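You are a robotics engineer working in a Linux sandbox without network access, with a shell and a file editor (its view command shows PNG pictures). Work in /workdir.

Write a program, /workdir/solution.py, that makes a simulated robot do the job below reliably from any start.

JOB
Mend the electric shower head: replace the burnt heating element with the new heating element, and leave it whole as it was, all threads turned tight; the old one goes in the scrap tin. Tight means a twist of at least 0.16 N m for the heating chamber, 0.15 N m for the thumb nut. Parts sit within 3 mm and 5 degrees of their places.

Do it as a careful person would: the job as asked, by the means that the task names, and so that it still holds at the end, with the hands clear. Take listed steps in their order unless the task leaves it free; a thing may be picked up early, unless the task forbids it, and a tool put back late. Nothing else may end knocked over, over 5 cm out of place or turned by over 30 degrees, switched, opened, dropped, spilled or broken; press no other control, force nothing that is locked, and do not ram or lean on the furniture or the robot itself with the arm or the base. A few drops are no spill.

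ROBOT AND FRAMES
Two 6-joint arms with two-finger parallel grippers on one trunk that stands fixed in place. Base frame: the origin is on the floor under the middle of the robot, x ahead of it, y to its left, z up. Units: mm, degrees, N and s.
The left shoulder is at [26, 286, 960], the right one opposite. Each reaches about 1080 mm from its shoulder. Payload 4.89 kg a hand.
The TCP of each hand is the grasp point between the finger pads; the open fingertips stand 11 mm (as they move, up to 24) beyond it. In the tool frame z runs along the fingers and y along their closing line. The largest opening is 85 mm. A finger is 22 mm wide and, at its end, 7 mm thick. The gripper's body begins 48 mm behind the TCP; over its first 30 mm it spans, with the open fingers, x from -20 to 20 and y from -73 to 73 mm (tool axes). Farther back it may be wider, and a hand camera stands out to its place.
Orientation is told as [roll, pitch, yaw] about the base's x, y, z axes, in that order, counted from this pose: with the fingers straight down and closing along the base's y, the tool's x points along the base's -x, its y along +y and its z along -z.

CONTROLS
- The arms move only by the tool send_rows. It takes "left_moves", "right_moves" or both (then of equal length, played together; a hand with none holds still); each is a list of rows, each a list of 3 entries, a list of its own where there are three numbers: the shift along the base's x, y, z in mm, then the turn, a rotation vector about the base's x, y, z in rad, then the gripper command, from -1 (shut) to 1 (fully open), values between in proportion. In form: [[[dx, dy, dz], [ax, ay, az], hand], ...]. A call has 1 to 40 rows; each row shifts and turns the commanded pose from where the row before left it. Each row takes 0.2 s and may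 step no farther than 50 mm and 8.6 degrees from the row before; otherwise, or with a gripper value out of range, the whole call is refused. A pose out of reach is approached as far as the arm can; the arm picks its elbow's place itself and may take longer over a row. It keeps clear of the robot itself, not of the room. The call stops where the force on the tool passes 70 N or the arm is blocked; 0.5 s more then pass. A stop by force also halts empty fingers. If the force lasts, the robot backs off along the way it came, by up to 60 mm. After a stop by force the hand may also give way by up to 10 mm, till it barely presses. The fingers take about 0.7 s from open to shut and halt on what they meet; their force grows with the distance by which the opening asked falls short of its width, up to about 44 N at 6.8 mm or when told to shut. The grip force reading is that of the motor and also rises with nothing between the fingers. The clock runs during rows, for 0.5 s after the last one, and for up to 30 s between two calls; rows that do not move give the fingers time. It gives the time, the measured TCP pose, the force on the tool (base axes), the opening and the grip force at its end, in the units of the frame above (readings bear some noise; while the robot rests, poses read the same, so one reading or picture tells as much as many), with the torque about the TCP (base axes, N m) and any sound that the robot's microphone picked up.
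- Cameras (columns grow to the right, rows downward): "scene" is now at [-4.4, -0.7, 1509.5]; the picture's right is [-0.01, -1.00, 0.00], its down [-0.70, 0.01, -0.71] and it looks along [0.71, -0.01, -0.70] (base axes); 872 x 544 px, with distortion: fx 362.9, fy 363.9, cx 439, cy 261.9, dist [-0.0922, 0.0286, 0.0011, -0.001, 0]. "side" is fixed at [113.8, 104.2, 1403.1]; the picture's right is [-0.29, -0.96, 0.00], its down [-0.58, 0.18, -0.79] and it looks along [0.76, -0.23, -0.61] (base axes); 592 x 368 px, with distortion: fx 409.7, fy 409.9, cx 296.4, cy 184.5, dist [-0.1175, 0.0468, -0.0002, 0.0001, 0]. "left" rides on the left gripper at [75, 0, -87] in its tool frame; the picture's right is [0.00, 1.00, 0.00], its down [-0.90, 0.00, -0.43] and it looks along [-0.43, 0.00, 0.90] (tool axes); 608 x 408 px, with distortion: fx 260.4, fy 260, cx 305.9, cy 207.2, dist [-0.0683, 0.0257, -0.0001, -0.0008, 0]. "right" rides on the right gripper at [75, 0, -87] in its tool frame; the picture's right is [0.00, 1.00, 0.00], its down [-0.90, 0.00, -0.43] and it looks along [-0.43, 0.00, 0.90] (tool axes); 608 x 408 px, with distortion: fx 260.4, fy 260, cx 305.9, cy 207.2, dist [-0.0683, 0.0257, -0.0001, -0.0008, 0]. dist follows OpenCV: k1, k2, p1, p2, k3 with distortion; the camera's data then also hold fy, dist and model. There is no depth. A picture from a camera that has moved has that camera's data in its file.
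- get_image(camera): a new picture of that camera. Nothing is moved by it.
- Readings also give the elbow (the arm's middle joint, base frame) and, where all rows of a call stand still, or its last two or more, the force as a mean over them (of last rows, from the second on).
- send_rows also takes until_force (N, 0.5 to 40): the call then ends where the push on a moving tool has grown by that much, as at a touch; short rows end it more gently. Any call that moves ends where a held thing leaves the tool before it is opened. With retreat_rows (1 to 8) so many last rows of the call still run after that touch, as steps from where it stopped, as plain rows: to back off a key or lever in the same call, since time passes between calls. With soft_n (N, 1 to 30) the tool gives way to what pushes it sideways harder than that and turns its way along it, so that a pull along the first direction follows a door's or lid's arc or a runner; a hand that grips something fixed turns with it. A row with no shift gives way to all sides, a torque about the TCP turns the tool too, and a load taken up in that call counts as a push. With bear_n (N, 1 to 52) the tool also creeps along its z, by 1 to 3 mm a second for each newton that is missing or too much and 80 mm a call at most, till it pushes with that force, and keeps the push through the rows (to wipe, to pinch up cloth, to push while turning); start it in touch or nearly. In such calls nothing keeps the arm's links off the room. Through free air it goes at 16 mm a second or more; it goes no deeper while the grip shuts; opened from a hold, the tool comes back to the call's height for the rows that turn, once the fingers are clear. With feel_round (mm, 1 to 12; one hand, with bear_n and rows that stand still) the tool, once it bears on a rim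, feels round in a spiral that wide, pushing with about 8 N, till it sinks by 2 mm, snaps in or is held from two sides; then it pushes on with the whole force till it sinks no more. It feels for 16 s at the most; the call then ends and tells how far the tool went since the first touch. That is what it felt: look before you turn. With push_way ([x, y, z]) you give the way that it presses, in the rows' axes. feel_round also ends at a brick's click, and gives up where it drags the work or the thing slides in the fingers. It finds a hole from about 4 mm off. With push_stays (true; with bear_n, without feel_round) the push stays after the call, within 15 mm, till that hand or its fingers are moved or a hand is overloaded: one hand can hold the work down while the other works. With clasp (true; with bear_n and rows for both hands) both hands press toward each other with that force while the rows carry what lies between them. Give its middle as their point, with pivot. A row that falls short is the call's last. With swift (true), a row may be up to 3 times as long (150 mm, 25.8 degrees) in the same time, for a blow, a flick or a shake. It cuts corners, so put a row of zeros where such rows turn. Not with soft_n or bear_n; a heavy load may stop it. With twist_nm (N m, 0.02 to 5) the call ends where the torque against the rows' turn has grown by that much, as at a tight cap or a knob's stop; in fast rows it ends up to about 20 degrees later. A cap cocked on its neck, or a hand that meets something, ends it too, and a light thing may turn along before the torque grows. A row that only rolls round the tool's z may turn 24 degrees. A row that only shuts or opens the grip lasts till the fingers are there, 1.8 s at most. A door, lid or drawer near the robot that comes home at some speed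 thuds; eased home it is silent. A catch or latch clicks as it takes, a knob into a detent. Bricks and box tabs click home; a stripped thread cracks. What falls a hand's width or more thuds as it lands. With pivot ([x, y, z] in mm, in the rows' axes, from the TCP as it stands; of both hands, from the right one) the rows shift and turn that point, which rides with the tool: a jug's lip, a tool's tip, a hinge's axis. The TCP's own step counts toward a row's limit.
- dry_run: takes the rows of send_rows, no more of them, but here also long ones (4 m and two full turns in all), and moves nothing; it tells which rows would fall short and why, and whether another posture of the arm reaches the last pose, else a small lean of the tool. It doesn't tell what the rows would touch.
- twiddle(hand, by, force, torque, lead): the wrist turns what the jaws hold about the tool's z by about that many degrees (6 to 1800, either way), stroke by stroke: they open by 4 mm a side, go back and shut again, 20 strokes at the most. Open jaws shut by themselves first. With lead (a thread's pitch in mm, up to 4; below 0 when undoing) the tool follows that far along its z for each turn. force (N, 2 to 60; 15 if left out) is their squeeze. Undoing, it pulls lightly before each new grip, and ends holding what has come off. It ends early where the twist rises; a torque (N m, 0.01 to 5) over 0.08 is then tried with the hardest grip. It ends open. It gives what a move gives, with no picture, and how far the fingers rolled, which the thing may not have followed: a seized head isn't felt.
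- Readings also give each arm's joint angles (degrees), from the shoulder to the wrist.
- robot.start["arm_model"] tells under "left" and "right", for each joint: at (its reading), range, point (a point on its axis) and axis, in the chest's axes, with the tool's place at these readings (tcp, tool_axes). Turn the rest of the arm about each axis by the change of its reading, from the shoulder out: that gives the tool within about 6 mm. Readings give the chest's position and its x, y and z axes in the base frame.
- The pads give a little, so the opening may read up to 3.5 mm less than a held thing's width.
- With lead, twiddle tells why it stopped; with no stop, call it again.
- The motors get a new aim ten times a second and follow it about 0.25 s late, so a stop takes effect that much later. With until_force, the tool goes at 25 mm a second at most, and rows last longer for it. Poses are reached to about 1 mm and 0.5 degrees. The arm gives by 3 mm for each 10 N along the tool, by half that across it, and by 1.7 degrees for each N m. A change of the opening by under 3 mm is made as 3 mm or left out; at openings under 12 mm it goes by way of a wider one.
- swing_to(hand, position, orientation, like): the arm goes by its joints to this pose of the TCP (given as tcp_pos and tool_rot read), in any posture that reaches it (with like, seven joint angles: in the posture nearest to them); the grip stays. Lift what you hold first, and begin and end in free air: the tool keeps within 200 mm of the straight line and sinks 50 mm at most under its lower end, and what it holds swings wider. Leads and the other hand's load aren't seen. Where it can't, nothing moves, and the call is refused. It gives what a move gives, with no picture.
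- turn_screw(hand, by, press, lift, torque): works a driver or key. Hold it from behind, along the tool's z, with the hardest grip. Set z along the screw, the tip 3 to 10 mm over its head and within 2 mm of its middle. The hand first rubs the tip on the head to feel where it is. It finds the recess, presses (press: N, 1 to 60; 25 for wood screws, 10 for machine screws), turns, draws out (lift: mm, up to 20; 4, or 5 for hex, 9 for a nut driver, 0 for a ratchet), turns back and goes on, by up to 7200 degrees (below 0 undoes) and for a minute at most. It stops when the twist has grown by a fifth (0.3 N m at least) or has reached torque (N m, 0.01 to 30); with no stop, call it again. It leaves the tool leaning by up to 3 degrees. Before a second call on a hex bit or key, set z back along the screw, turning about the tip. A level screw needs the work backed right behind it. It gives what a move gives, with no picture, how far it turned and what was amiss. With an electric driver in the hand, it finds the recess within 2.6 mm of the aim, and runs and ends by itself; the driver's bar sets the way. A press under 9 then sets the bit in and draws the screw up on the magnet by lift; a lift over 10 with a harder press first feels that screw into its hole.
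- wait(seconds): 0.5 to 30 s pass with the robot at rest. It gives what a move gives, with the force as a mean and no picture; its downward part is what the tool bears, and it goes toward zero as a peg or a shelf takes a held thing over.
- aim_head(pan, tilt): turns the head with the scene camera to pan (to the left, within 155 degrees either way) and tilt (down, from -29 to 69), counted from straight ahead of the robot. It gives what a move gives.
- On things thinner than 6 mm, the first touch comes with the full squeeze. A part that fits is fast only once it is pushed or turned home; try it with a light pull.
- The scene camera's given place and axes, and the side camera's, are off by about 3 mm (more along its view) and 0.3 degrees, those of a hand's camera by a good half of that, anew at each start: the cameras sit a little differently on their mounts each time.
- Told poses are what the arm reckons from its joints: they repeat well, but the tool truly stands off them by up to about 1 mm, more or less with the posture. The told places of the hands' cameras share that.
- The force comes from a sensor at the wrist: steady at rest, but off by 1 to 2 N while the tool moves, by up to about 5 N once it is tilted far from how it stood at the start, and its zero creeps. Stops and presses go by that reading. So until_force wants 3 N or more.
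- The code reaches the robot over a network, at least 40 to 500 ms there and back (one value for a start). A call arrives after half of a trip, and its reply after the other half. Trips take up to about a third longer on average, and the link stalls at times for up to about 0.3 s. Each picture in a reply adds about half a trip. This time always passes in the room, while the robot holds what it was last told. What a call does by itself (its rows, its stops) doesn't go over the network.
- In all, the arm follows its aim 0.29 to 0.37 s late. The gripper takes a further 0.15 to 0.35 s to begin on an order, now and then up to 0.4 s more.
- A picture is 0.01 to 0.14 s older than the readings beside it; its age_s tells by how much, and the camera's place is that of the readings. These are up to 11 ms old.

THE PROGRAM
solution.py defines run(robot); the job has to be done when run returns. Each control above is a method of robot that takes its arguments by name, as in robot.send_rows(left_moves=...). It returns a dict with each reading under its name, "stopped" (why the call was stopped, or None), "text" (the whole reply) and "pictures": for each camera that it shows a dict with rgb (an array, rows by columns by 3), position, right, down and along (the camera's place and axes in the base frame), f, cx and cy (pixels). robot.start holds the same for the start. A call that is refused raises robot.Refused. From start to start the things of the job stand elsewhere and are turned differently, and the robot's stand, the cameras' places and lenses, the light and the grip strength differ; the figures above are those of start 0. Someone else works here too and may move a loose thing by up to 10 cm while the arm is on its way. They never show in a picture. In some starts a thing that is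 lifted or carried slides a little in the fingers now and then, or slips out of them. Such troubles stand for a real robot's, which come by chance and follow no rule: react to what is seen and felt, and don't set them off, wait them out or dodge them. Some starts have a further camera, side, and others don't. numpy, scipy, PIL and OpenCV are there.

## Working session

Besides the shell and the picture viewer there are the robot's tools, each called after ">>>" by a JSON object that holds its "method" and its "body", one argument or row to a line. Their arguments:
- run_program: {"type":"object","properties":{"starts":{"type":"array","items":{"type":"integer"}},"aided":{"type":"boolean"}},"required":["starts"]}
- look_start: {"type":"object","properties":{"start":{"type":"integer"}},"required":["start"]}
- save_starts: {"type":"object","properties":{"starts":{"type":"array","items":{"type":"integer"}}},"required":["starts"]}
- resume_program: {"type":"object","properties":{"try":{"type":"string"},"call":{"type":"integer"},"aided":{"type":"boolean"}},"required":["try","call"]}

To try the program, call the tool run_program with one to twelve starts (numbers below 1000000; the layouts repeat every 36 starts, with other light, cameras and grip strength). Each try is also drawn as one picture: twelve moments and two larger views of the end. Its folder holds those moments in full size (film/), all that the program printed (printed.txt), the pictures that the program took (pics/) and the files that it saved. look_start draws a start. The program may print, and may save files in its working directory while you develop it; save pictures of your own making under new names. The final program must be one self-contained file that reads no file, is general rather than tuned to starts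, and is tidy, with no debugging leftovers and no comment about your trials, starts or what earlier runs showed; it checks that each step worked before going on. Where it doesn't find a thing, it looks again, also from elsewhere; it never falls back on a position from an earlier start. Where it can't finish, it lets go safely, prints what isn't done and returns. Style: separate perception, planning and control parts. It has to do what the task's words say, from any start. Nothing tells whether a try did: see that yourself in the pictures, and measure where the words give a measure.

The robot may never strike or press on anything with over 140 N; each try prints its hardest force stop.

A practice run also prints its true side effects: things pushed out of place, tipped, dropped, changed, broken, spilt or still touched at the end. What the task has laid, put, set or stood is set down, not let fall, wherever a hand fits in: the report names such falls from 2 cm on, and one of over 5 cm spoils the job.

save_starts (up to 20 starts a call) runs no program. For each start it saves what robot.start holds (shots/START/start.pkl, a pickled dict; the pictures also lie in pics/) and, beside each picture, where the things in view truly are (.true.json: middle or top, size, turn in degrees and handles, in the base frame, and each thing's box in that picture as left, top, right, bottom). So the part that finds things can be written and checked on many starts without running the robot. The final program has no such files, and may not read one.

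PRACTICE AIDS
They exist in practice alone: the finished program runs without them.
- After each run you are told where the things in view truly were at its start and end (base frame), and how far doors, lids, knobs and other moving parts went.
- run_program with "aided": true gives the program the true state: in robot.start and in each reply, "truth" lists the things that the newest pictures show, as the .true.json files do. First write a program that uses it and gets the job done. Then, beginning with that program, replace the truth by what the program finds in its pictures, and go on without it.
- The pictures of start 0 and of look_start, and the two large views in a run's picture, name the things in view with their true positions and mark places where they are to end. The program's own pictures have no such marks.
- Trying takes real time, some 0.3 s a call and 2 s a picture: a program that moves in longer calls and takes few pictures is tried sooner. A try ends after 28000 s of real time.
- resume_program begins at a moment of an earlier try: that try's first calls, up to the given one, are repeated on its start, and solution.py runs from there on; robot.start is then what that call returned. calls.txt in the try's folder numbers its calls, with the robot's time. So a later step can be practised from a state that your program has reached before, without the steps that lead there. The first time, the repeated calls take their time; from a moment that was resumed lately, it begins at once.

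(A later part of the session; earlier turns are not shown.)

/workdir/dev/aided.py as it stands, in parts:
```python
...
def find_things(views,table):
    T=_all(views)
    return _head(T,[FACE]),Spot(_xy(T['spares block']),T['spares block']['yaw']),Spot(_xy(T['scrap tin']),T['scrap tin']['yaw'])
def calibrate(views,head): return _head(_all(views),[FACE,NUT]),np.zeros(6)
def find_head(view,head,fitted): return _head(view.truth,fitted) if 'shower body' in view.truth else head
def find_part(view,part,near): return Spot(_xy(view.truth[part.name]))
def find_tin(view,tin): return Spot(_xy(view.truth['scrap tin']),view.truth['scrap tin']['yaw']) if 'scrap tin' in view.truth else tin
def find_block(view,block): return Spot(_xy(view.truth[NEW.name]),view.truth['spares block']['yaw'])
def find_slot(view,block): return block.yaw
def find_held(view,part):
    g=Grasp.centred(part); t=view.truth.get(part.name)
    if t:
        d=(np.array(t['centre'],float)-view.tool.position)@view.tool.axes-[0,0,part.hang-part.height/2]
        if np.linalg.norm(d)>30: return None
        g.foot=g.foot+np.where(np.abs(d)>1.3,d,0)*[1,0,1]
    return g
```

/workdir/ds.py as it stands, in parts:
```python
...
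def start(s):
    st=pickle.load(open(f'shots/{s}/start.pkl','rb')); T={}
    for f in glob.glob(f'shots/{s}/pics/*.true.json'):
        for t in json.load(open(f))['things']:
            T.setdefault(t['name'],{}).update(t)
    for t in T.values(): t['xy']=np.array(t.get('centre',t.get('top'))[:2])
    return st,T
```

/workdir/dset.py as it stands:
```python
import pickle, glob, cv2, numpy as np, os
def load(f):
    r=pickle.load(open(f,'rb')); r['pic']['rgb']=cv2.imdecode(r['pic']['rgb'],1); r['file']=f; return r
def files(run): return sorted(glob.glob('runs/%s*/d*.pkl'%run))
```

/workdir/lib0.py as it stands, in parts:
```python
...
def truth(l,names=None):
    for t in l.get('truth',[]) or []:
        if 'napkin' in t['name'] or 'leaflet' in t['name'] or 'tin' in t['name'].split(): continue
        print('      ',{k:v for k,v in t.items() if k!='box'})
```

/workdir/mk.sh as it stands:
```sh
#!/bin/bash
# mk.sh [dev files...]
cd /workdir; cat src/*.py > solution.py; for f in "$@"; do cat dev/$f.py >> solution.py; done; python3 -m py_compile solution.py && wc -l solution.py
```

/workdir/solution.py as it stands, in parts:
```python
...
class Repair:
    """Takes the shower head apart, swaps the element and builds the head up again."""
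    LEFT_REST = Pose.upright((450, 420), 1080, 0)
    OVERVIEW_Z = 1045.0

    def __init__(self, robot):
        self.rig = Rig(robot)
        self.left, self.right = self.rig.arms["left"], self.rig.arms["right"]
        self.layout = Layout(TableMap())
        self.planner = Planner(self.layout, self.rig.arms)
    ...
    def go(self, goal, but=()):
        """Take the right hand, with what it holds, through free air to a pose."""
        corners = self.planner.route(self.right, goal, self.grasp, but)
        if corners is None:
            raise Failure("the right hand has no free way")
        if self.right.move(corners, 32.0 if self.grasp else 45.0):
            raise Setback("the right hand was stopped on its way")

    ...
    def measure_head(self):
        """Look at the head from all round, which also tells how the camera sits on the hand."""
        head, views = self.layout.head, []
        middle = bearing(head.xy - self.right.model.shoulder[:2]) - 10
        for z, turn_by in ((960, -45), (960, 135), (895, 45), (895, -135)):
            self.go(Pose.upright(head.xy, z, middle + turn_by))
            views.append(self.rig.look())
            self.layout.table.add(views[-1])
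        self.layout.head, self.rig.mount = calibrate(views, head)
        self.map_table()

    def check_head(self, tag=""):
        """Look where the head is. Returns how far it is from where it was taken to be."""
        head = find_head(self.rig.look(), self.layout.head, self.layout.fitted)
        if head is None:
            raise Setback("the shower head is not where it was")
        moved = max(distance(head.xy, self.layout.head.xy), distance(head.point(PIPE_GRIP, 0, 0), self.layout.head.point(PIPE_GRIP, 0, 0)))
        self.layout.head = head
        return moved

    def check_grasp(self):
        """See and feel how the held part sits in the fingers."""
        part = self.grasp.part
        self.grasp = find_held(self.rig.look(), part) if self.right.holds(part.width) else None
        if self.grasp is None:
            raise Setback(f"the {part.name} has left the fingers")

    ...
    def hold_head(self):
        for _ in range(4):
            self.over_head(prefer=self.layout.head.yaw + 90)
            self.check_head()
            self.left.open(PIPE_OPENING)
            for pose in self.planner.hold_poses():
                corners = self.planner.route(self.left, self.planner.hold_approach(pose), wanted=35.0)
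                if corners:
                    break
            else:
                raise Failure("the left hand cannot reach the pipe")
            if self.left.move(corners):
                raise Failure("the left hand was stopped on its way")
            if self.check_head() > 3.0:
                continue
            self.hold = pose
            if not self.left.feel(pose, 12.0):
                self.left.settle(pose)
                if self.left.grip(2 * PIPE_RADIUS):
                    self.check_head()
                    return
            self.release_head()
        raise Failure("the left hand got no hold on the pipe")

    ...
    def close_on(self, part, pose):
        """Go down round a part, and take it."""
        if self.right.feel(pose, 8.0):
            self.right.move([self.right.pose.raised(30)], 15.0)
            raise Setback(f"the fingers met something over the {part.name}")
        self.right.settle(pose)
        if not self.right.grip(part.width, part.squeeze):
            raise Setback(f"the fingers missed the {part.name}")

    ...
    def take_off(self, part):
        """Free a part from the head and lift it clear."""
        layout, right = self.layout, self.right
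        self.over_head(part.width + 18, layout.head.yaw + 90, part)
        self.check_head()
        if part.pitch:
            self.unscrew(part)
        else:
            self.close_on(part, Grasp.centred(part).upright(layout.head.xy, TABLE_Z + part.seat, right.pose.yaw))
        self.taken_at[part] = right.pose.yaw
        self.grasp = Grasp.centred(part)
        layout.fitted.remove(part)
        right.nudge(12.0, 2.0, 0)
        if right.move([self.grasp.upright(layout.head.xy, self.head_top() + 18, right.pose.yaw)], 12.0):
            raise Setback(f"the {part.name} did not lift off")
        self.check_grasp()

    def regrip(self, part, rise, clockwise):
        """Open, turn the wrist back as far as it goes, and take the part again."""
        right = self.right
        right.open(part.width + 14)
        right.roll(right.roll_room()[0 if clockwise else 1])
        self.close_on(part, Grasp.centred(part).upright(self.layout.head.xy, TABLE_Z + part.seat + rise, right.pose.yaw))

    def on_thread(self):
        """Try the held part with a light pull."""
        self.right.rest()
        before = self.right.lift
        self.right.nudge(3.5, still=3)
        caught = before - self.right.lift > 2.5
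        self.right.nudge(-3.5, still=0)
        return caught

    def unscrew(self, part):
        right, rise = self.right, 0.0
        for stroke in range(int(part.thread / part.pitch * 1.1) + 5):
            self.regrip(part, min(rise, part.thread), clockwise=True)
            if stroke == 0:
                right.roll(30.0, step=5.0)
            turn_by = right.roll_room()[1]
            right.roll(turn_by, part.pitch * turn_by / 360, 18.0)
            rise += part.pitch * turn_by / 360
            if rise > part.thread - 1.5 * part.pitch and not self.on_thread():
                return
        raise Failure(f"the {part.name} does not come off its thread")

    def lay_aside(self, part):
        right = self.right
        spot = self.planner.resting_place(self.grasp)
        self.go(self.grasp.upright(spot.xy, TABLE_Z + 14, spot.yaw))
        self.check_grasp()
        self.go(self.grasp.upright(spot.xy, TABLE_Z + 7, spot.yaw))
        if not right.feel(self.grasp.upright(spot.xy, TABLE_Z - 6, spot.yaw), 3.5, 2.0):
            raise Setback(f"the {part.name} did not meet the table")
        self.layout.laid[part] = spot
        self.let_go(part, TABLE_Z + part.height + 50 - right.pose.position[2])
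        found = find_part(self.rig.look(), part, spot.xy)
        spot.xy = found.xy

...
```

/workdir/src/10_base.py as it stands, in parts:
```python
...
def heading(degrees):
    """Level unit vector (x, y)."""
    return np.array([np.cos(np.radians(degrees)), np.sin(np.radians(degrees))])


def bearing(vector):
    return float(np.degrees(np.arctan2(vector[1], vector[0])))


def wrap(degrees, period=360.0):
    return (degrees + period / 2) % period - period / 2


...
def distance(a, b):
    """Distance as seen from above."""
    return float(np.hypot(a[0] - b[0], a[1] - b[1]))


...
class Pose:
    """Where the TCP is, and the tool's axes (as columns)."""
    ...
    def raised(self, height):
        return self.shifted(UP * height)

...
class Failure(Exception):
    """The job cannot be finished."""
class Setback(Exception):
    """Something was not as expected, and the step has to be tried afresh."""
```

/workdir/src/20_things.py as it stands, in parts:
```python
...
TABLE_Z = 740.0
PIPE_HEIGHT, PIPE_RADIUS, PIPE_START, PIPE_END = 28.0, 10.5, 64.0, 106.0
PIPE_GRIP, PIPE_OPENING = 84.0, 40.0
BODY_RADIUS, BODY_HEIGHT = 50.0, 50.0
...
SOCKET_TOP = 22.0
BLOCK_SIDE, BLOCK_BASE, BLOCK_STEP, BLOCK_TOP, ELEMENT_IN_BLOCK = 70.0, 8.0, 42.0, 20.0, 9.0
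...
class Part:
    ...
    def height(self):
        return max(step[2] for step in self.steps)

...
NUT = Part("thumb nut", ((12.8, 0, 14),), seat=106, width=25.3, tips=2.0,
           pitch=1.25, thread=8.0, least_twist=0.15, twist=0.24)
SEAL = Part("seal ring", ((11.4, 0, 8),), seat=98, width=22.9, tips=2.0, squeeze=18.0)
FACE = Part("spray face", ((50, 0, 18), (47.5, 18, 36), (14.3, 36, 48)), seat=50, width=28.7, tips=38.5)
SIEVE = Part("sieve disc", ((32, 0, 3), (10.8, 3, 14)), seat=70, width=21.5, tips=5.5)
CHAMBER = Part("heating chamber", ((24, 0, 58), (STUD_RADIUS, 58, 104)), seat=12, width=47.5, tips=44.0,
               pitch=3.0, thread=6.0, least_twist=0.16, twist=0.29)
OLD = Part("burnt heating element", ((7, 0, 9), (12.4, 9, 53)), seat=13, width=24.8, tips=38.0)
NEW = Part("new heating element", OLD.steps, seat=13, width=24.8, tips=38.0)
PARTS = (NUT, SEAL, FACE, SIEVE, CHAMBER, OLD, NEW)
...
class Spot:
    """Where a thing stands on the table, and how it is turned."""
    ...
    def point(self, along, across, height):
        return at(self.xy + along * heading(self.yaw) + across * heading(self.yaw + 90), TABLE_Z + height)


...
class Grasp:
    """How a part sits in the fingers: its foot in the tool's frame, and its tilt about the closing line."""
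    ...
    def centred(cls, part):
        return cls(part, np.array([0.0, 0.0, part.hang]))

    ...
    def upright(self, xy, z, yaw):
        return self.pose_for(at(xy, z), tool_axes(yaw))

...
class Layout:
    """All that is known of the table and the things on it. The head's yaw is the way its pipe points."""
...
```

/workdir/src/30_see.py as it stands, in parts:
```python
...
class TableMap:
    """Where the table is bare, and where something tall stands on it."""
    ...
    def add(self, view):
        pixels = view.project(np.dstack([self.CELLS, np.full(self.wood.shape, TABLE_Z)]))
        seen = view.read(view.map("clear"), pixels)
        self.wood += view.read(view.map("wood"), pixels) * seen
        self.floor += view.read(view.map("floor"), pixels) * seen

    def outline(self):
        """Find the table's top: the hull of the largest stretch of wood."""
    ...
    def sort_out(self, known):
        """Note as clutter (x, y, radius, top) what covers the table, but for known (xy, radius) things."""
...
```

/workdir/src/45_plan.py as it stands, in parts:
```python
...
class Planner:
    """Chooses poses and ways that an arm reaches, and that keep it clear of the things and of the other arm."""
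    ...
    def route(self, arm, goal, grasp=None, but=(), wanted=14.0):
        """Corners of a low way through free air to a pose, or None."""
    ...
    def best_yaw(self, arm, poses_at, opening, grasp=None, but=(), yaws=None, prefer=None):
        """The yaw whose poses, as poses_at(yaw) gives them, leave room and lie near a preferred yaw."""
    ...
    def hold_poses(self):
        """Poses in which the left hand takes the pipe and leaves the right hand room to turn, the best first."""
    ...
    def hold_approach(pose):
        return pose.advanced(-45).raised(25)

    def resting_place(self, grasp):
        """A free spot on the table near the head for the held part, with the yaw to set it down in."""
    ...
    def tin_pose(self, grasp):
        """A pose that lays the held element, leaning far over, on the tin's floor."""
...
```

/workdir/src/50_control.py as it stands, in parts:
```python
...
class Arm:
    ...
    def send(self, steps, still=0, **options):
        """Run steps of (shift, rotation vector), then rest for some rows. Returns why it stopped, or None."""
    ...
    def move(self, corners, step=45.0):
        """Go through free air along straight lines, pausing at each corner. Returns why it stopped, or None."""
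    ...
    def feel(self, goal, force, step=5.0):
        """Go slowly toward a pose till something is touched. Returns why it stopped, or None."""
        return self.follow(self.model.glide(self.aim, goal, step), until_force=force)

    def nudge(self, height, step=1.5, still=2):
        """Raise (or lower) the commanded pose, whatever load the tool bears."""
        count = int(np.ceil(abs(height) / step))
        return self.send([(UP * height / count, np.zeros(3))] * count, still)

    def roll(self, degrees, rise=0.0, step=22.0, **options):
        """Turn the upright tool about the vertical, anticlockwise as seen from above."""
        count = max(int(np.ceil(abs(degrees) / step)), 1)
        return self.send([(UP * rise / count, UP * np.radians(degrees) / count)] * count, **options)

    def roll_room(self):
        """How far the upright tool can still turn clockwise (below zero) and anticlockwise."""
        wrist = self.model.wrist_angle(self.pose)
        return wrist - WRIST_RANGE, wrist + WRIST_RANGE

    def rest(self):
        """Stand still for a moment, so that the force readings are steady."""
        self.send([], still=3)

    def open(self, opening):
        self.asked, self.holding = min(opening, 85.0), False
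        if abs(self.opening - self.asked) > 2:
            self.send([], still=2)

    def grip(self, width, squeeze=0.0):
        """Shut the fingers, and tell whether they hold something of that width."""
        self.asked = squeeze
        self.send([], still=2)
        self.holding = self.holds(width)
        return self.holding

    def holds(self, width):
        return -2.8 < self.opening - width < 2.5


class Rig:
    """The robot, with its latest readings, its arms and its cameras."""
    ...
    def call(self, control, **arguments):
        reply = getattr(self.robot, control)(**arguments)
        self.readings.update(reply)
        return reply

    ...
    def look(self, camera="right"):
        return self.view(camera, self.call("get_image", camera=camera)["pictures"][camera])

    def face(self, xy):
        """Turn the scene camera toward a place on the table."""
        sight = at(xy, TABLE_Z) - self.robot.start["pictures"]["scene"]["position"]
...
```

View /workdir/v/m1.png

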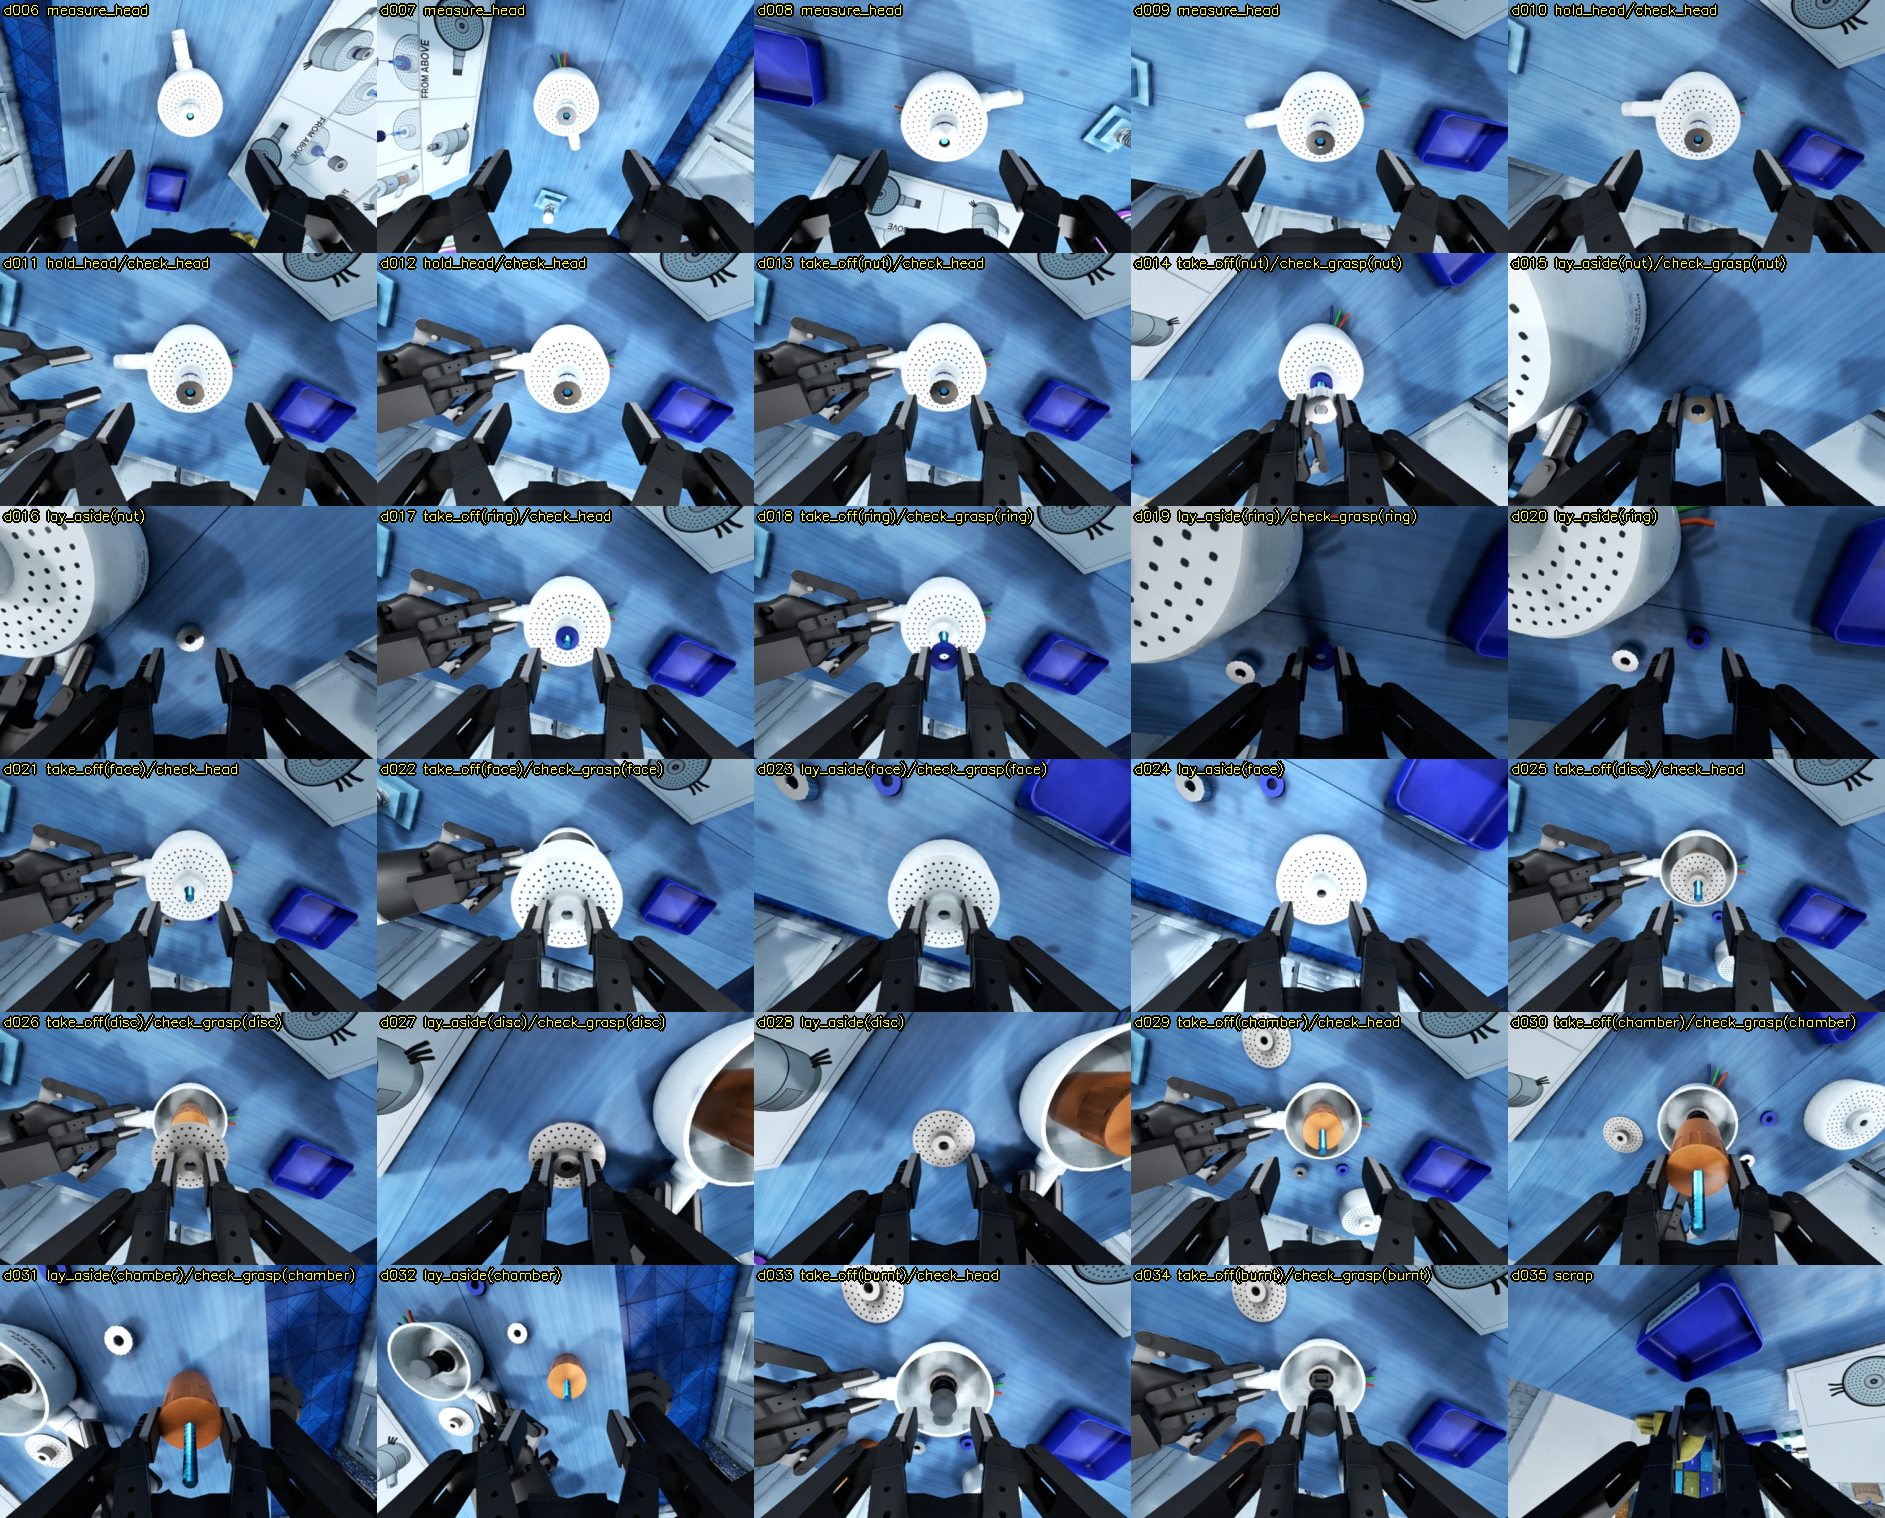

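View /workdir/v/m2.png

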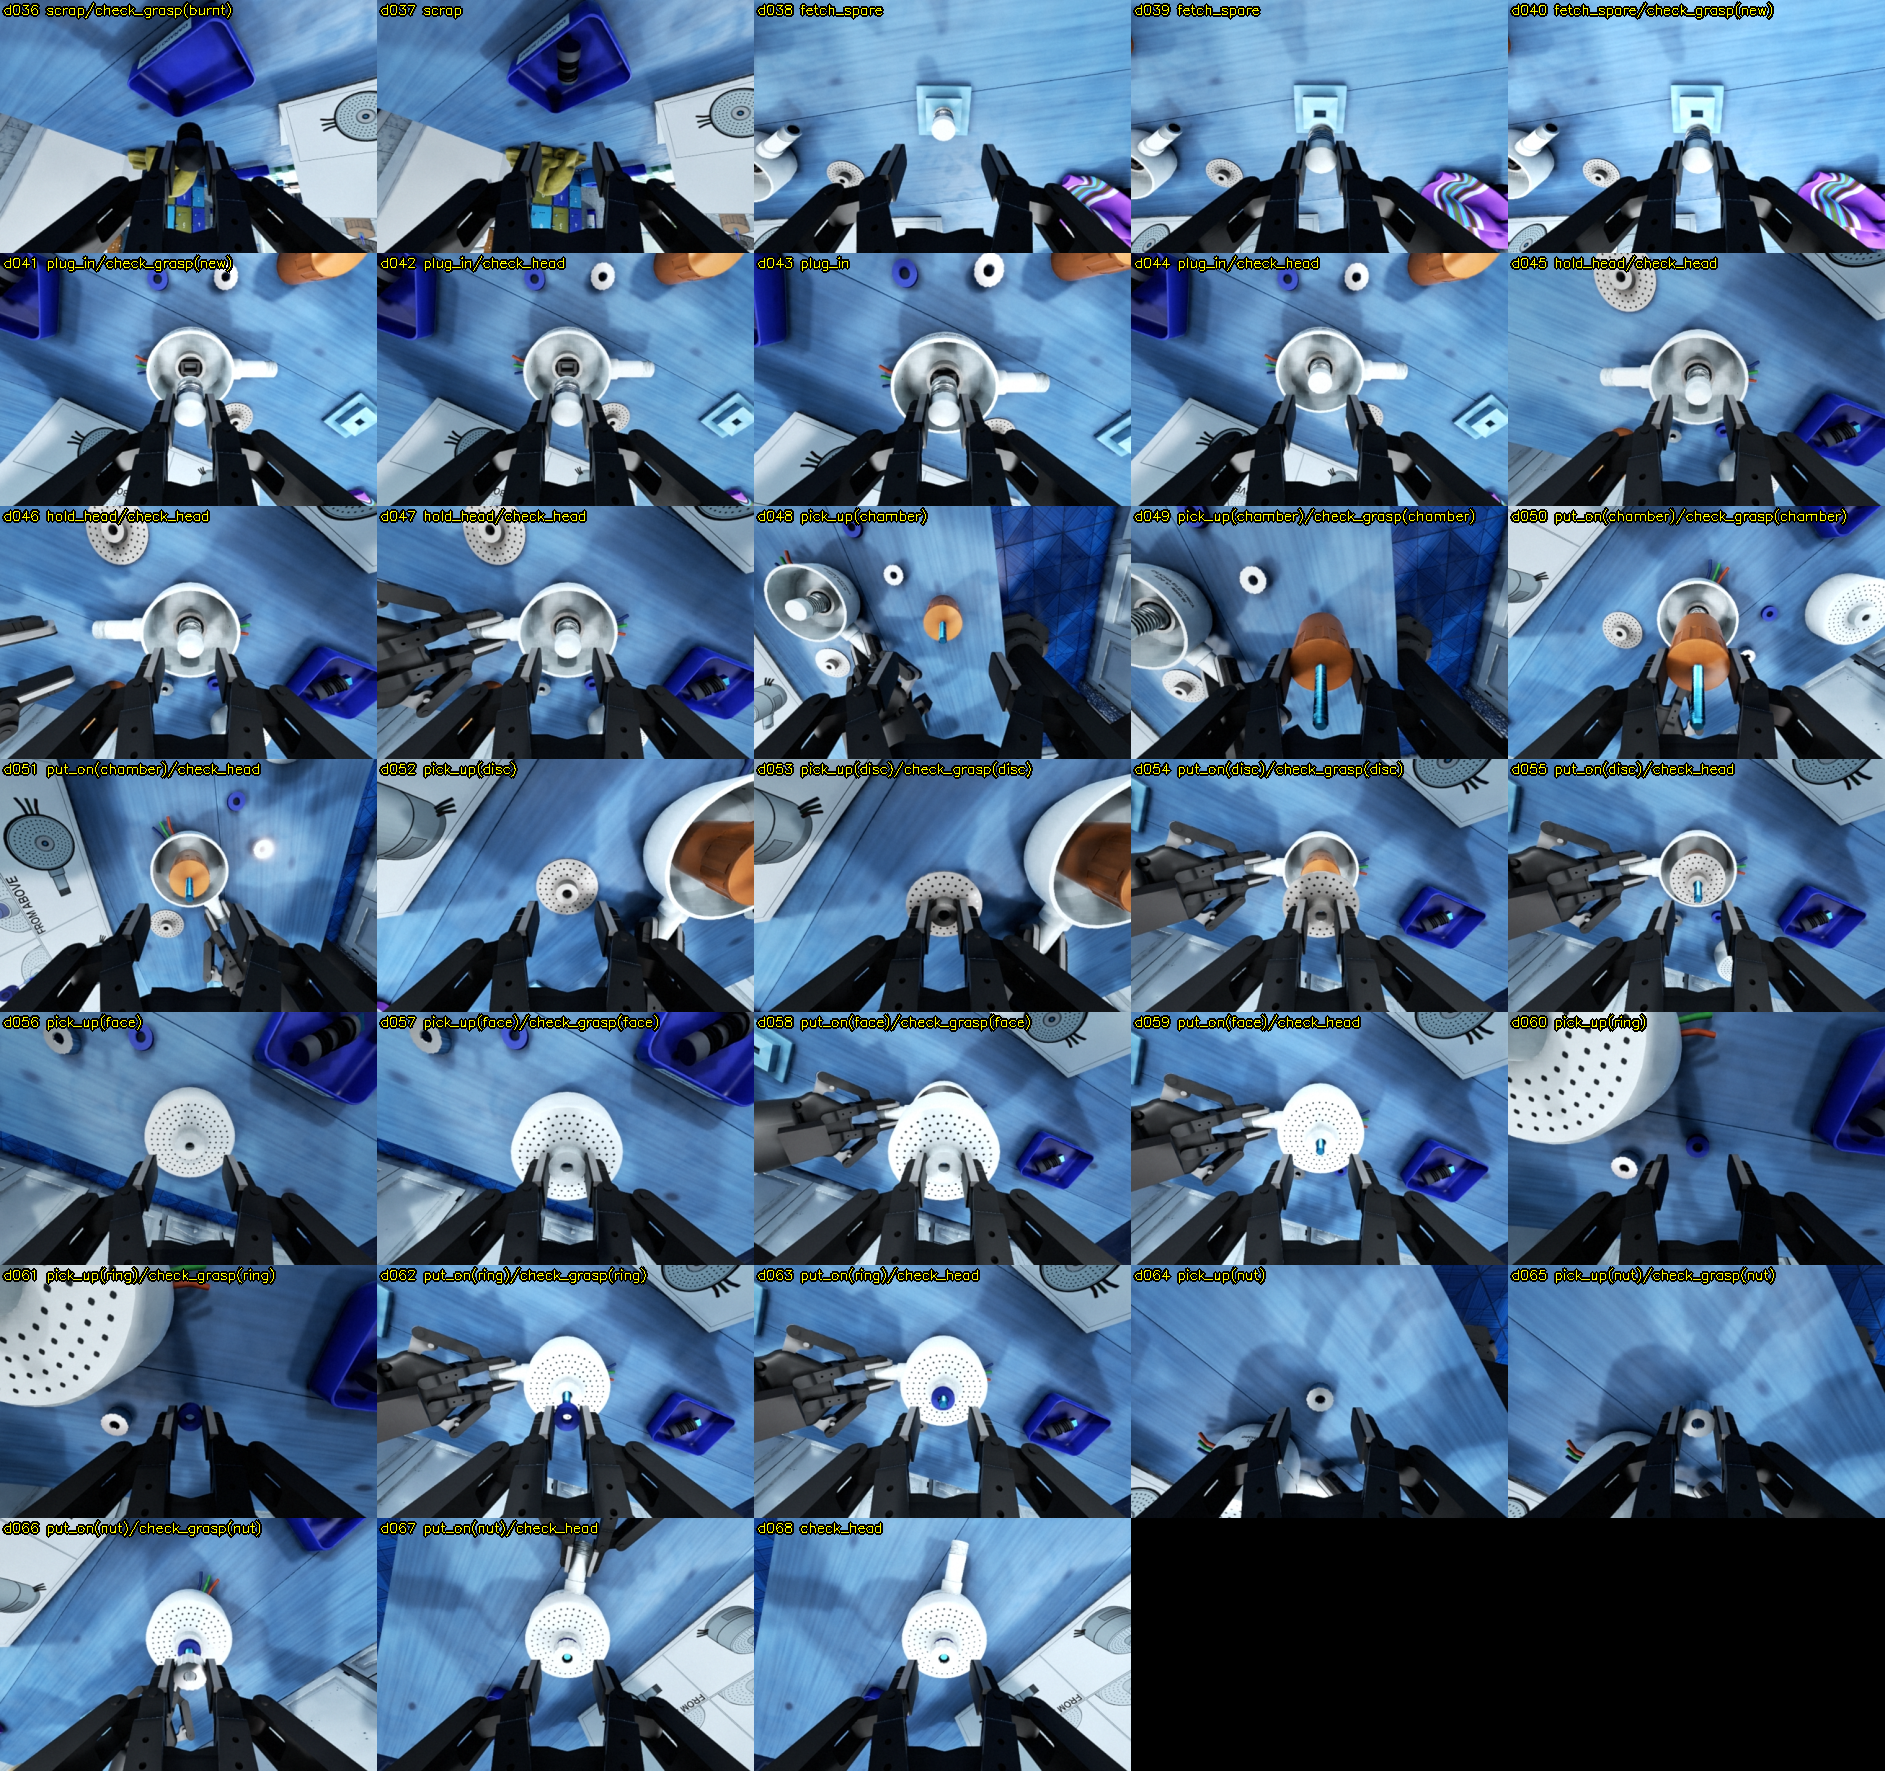

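```bash
cd /workdir; cat > src/60_job.py <<'EOF'


# ======================================================================================
# The job
# ======================================================================================

class Repair:
    """Takes the shower head apart, swaps the element and builds the head up again."""
    LEFT_REST = Pose.upright((450, 420), 1080, 0)
    OVERVIEW_Z = 1045.0
    HOVER = 42.0        # of the TCP over a thing that is looked at

    def __init__(self, robot):
        self.rig = Rig(robot)
        self.left, self.right = self.rig.arms["left"], self.rig.arms["right"]
        self.layout = Layout(TableMap())
        self.planner = Planner(self.layout, self.rig.arms)
        self.grasp = None
        self.hold = None
        self.blade = 0.0

    def run(self):
        self.survey()
        self.measure_head()
        for part in (NUT, SEAL, FACE, SIEVE, CHAMBER):
            self.bring(part, self.lay_aside)
        self.bring(OLD, self.scrap)
        self.bring(NEW, self.plug_in)
        for part in (CHAMBER, SIEVE, FACE, SEAL, NUT):
            self.bring(part, self.put_on)
        self.release_head()
        self.check_head(self.rig.look())

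    def bring(self, part, deliver):
        if part in self.layout.fitted:
            self.take_off(part)
        elif part in self.layout.laid:
            self.pick_up(part)
        else:
            self.fetch_spare()
        deliver(part)

    # ---- moving ----

    def go(self, goal, but=()):
        """Take the right hand, with what it holds, through free air to a pose."""
        corners = self.planner.route(self.right, goal, self.grasp, but)
        if corners is None:
            raise Failure("the right hand has no free way")
        if self.right.move(corners, 32.0 if self.grasp else 45.0):
            raise Setback("the right hand was stopped on its way")

    def rise(self, z, step=15.0):
        """Take the right hand straight up to a height."""
        if self.right.move([self.right.aim.raised(max(z - self.right.aim.position[2], 0))], step):
            raise Setback("the right hand was stopped as it rose")

    # ---- looking ----

    def survey(self):
        views = [self.rig.view(camera, self.rig.robot.start["pictures"][camera]) for camera in ("scene", "left", "right")]
        for view in views:
            self.layout.table.add(view)
        self.layout.table.outline()
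        head, _, _ = find_things(views, self.layout.table)
        self.left.move([self.LEFT_REST])
        outward = bearing(head.xy - self.right.model.shoulder[:2])
        self.right.move([Pose.upright(head.xy - 130 * heading(outward), self.OVERVIEW_Z, outward)])
        self.rig.face(head.xy)
        views += [self.rig.look(camera) for camera in ("scene", "right")]
        for view in views[3:]:
            self.layout.table.add(view)
        self.layout.head, self.layout.block, self.layout.tin = find_things(views, self.layout.table)
        self.map_table()

    def map_table(self):
        layout = self.layout
        layout.table.outline()
        layout.table.sort_out([(layout.head.xy, 125), (layout.block.xy, 65), (layout.tin.xy, 100)])

    def measure_head(self):
        """Look at the head from all round, which also tells how the camera sits on the hand."""
        views = []
        middle = bearing(self.layout.head.xy - self.right.model.shoulder[:2]) - 10
        for z, turn_by in ((960, -45), (960, 135), (900, 45), (900, -135)):
            self.go(Pose.upright(self.layout.head.xy, z, middle + turn_by))
            views.append(self.rig.look())
            self.layout.table.add(views[-1])
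            self.check_head(views[-1])
        self.layout.head, self.rig.mount = calibrate(views, self.layout.head)
        self.map_table()

    def check_head(self, view):
        """See where the head is. Returns how far it is from where it was taken to be."""
        old, new = self.layout.head, find_head(view, self.layout.head, self.layout.fitted)
        if new is None:
            raise Setback("the shower head is not where it was")
        self.layout.head = new
        return max(distance(old.xy, new.xy), distance(old.point(PIPE_GRIP, 0, 0), new.point(PIPE_GRIP, 0, 0)) / 2)

    def check_grasp(self, view):
        """See and feel how the held part sits in the fingers."""
        part = self.grasp.part
        self.grasp = find_held(view, part) if self.right.holds(part.width) else None
        if self.grasp is None:
            raise Setback(f"the {part.name} has left the fingers")

    def head_top(self):
        return TABLE_Z + max([BODY_HEIGHT] + [part.seat + part.height for part in self.layout.fitted])

    def over_head(self, part, opening, yaws=None, prefer=None):
        """Bring the right hand over the head, turned so that it can go down to a part's seat, and look."""
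        grasp = self.grasp or Grasp.centred(part)
        for _ in range(5):
            head = self.layout.head
            over = self.head_top() + (16.0 if self.grasp else self.HOVER - part.hang)
            yaw, _ = self.planner.best_yaw(
                self.right, lambda yaw: [grasp.upright(head.xy, z, yaw) for z in (over, TABLE_Z + part.seat)],
                opening, but=PARTS, yaws=None if yaws is None else head.yaw + yaws, prefer=prefer)
            self.go(grasp.upright(head.xy, over, yaw))
            if not self.grasp:
                self.right.open(opening)
            view = self.rig.look()
            if self.grasp:
                self.check_grasp(view)
            if self.check_head(view) < 4.0:
                return
        raise Setback("the shower head does not stay in its place")

    # ---- the left hand ----

    def hold_head(self):
        """Take the head by its pipe, while the right hand's camera watches from above."""
        for _ in range(4):
            self.left.open(PIPE_OPENING)
            for pose in self.planner.hold_poses():
                corners = self.planner.route(self.left, self.planner.hold_approach(pose), wanted=35.0)
                if corners:
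                    break
            else:
                raise Failure("the left hand cannot reach the pipe")
            self.hold = pose
            if self.left.move(corners):
                raise Failure("the left hand was stopped on its way")
            if self.check_head(self.rig.look()) > 3.0:
                self.release_head()
                raise Setback("the shower head was moved")
            if not self.left.feel(pose, 12.0) and self.left.grip(2 * PIPE_RADIUS):
                return
            self.release_head()
        raise Failure("the left hand got no hold on the pipe")

    def release_head(self):
        if self.hold:
            self.left.open(PIPE_OPENING)
            self.left.move([self.planner.hold_approach(self.hold)], 15.0)
            self.hold = None
            self.left.move(self.planner.route(self.left, self.LEFT_REST, wanted=35.0))

    # ---- the right hand ----

    def close_on(self, part, pose):
        """Go down round a part, and take it."""
        if self.right.feel(pose, 8.0):
            self.right.move([self.right.aim.raised(30)], 15.0)
            raise Setback(f"the fingers met something over the {part.name}")
        if not self.right.grip(part.width, part.squeeze):
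            raise Setback(f"the fingers missed the {part.name}")

    def let_go(self, part, top):
        self.right.open(part.width + 16)
        self.grasp = None
        self.rise(top + self.HOVER, 20.0)

    def foot_height(self):
        """Of the held part, over the table."""
        return self.right.pose.point(self.grasp.foot)[2] - TABLE_Z

    def take_off(self, part):
        """Free a part from the head and lift it clear."""
        layout, right = self.layout, self.right
        self.over_head(part, part.width + 18, prefer=None if self.hold else layout.head.yaw + 90)
        if not self.hold:
            self.hold_head()
            self.over_head(part, part.width + 18)
        if part.pitch:
            self.unscrew(part)
        else:
            self.close_on(part, Grasp.centred(part).upright(layout.head.xy, TABLE_Z + part.seat, right.aim.yaw))
        self.grasp = Grasp.centred(part)
        layout.fitted.remove(part)
        right.nudge(12.0, 2.0, 0)
        self.rise(self.head_top() + 16 + part.hang, 12.0)
        self.check_grasp(self.rig.look())

    def regrip(self, part, rise, clockwise):
        """Open, turn the wrist back as far as it goes, and take the part again."""
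        right = self.right
        right.open(part.width + 14)
        right.roll(right.roll_room()[0 if clockwise else 1])
        self.close_on(part, Grasp.centred(part).upright(self.layout.head.xy, TABLE_Z + part.seat + rise, right.aim.yaw))

    def on_thread(self):
        """Try the held part with a light pull."""
        self.right.rest()
        before = self.right.lift
        self.right.nudge(3.5, still=3)
        caught = before - self.right.lift > 2.5
        self.right.nudge(-3.5, still=0)
        return caught

    def unscrew(self, part):
        right, rise = self.right, 0.0
        for stroke in range(int(part.thread / part.pitch * 1.1) + 5):
            self.regrip(part, min(rise, part.thread), clockwise=True)
            if stroke == 0:
                right.roll(30.0, step=5.0)
            turn_by = right.roll_room()[1]
            right.roll(turn_by, part.pitch * turn_by / 360, 18.0)
            rise += part.pitch * turn_by / 360
            if rise > part.thread - 1.5 * part.pitch and not self.on_thread():
                return
        raise Failure(f"the {part.name} does not come off its thread")

    def lay_aside(self, part):
        right = self.right
        spot = self.planner.resting_place(self.grasp)
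        self.go(self.grasp.upright(spot.xy, TABLE_Z + 16, spot.yaw))
        self.check_grasp(self.rig.look())
        self.go(self.grasp.upright(spot.xy, TABLE_Z + 7, spot.yaw))
        if not right.feel(self.grasp.upright(spot.xy, TABLE_Z - 6, spot.yaw), 3.5, 2.0):
            raise Setback(f"the {part.name} did not meet the table")
        self.layout.laid[part] = spot
        self.let_go(part, TABLE_Z + part.height + 10)
        spot.xy = find_part(self.rig.look(), part, spot.xy).xy

    def scrap(self, part):
        right = self.right
        pose = self.planner.tin_pose(self.grasp)
        self.go(pose.raised(70))
        view = self.rig.look()
        self.layout.tin = find_tin(view, self.layout.tin)
        self.check_grasp(view)
        pose = self.planner.tin_pose(self.grasp)
        self.go(pose.raised(70))
        right.move([pose.raised(12)], 15.0)
        right.feel(pose.raised(-12), 3.5, 2.0)
        self.let_go(OLD, right.aim.position[2] + 40)
        self.rig.look()

    def fetch_spare(self):
        layout, right, grasp = self.layout, self.right, Grasp.centred(NEW)
        self.release_head()
        for _ in range(5):
            def poses_at(yaw):
                return [grasp.upright(layout.block.xy, TABLE_Z + ELEMENT_IN_BLOCK + lift, yaw) for lift in (0, 50, 70)]

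            yaw, _ = self.planner.best_yaw(right, poses_at, 60.0, but=(NEW,), yaws=layout.block.yaw + np.arange(0, 360, 90))
            self.go(poses_at(yaw)[-1])
            right.open(60.0)
            block, layout.block = layout.block, find_block(self.rig.look(), layout.block)
            if distance(block.xy, layout.block.xy) < 4:
                break
        self.close_on(NEW, grasp.upright(layout.block.xy, TABLE_Z + ELEMENT_IN_BLOCK, right.aim.yaw))
        self.grasp, layout.spare_in_block = grasp, False
        right.nudge(14.0, 3.0, 0)
        self.rise(right.aim.position[2] + 40)
        view = self.rig.look()
        self.blade = find_slot(view, layout.block) - right.pose.yaw
        self.check_grasp(view)

    def lower_into_place(self, part, yaw, free, seat):
        """Lower the held part from a height where it is free to where it first rests, feeling for the hole."""
        right, head = self.right, self.layout.head
        right.move([self.grasp.upright(head.xy, TABLE_Z + free + 6, yaw)], 12.0)
        for _ in range(3):
            right.feel(self.grasp.upright(right.aim.point(self.grasp.foot), TABLE_Z + seat - 5, yaw), 4.0, 2.5)
            if self.foot_height() < seat + 2.0:
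                return
            print("STUCK", part.name, self.foot_height(), seat)
            self.rig.look()
            right.send([], still=5, bear_n=8.0, feel_round=4.0)
            print(self.rig.readings["text"])
            right.nudge(4.0, still=0)
        raise Setback(f"the {part.name} does not go on")

    def plug_in(self, part):
        layout, right = self.layout, self.right
        yaws = np.array([0.0, 180.0]) - self.blade
        self.over_head(part, part.width + 16, yaws)
        if not self.hold:
            self.hold_head()
            self.over_head(part, part.width + 16, yaws)
        yaw = right.aim.yaw + wrap(layout.head.yaw - self.blade - right.aim.yaw, 180)
        self.lower_into_place(part, yaw, SOCKET_TOP, part.seat + 1.5)
        right.rest()
        for _ in range(12):
            right.nudge(-1.5)
            if right.lift > 22:
                break
        right.nudge(right.lift * right.GIVE, 3.0)
        right.nudge(1.5, still=3)
        right.nudge(-1.5, still=3)
        layout.fitted.append(part)
        self.let_go(part, self.head_top())
        self.check_head(self.rig.look())

    def pick_up(self, part):
        layout, right, grasp = self.layout, self.right, Grasp.centred(part)
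        for _ in range(5):
            spot = layout.laid[part]
            yaw, _ = self.planner.best_yaw(right, lambda yaw: [grasp.upright(spot.xy, TABLE_Z + lift, yaw) for lift in (0, 40, 80)],
                                           part.width + 24, but=(part,))
            self.go(Pose.upright(spot.xy, TABLE_Z + part.height + 10 + self.HOVER, yaw))
            right.open(part.width + 24)
            layout.laid[part] = Spot(find_part(self.rig.look(), part, spot.xy).xy, yaw)
            if distance(spot.xy, layout.laid[part].xy) < 5:
                break
        self.close_on(part, grasp.upright(layout.laid[part].xy, TABLE_Z, yaw))
        self.grasp = grasp
        del layout.laid[part]
        self.rise(right.aim.position[2] + 16, 8.0)
        self.check_grasp(self.rig.look())

    def put_on(self, part):
        layout, right = self.layout, self.right
        self.over_head(part, part.width + 16)
        if part.pitch:
            right.roll(right.roll_room()[1])
            view = self.rig.look()
            self.check_grasp(view)
            self.check_head(view)
        self.lower_into_place(part, right.aim.yaw, self.head_top() - TABLE_Z, part.seat + part.thread)
        layout.fitted.append(part)
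        if part.pitch:
            self.screw_on(part)
        self.let_go(part, self.head_top())
        self.check_head(self.rig.look())

    def screw_on(self, part):
        right, rise = self.right, part.thread
        step = 9.0 if part is CHAMBER else 14.0
        for stroke in range(int(part.thread / part.pitch * 1.1) + 5):
            if stroke:
                self.regrip(part, max(rise, 0.0), clockwise=False)
            turn_by = right.roll_room()[0]
            if stroke < 2:
                stopped = right.roll(turn_by, step=step, bear_n=4.0, twist_nm=0.11)
            else:
                stopped = right.roll(turn_by, part.pitch * turn_by / 360, step, twist_nm=0.11)
            rise += part.pitch * turn_by / 360
            if stopped:
                break
        for _ in range(30):
            if right.roll_room()[0] > -4:
                self.regrip(part, 0.0, clockwise=False)
            right.roll(-4.0, still=3)
            if right.twist > part.twist:
                return


def run(robot):
    Repair(robot).run()
EOF
cat > dev/catch.py <<'EOF'

# ---------------- dev: show the state at a setback ----------------
def run(robot):
    job=Repair(robot)
    try: job.run()
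    except Exception as e:
        traceback.print_exc(file=sys.stdout)
        print(job.rig.readings['text'])
        job.rig.call('wait',seconds=2)
        for c in ('right','scene'):
            v=job.rig.look(c)
            for k,t in v.truth.items(): print('   ',c,t)
        job.right.move([job.right.aim.raised(90)],20.)
        v=job.rig.look('right')
        for k,t in v.truth.items(): print('   ',c,t)
EOF
sed -i "s/r\['pic'\]\['rgb'\]=cv2.imdecode(r\['pic'\]\['rgb'\],1);/r['pic']['rgb']=cv2.imdecode(r['pic']['rgb'],1); r['bgr']=r['pic']['rgb'][...,::-1].copy();/" dset.py
./mk.sh log aided catch
```

```text
1320 solution.py
```

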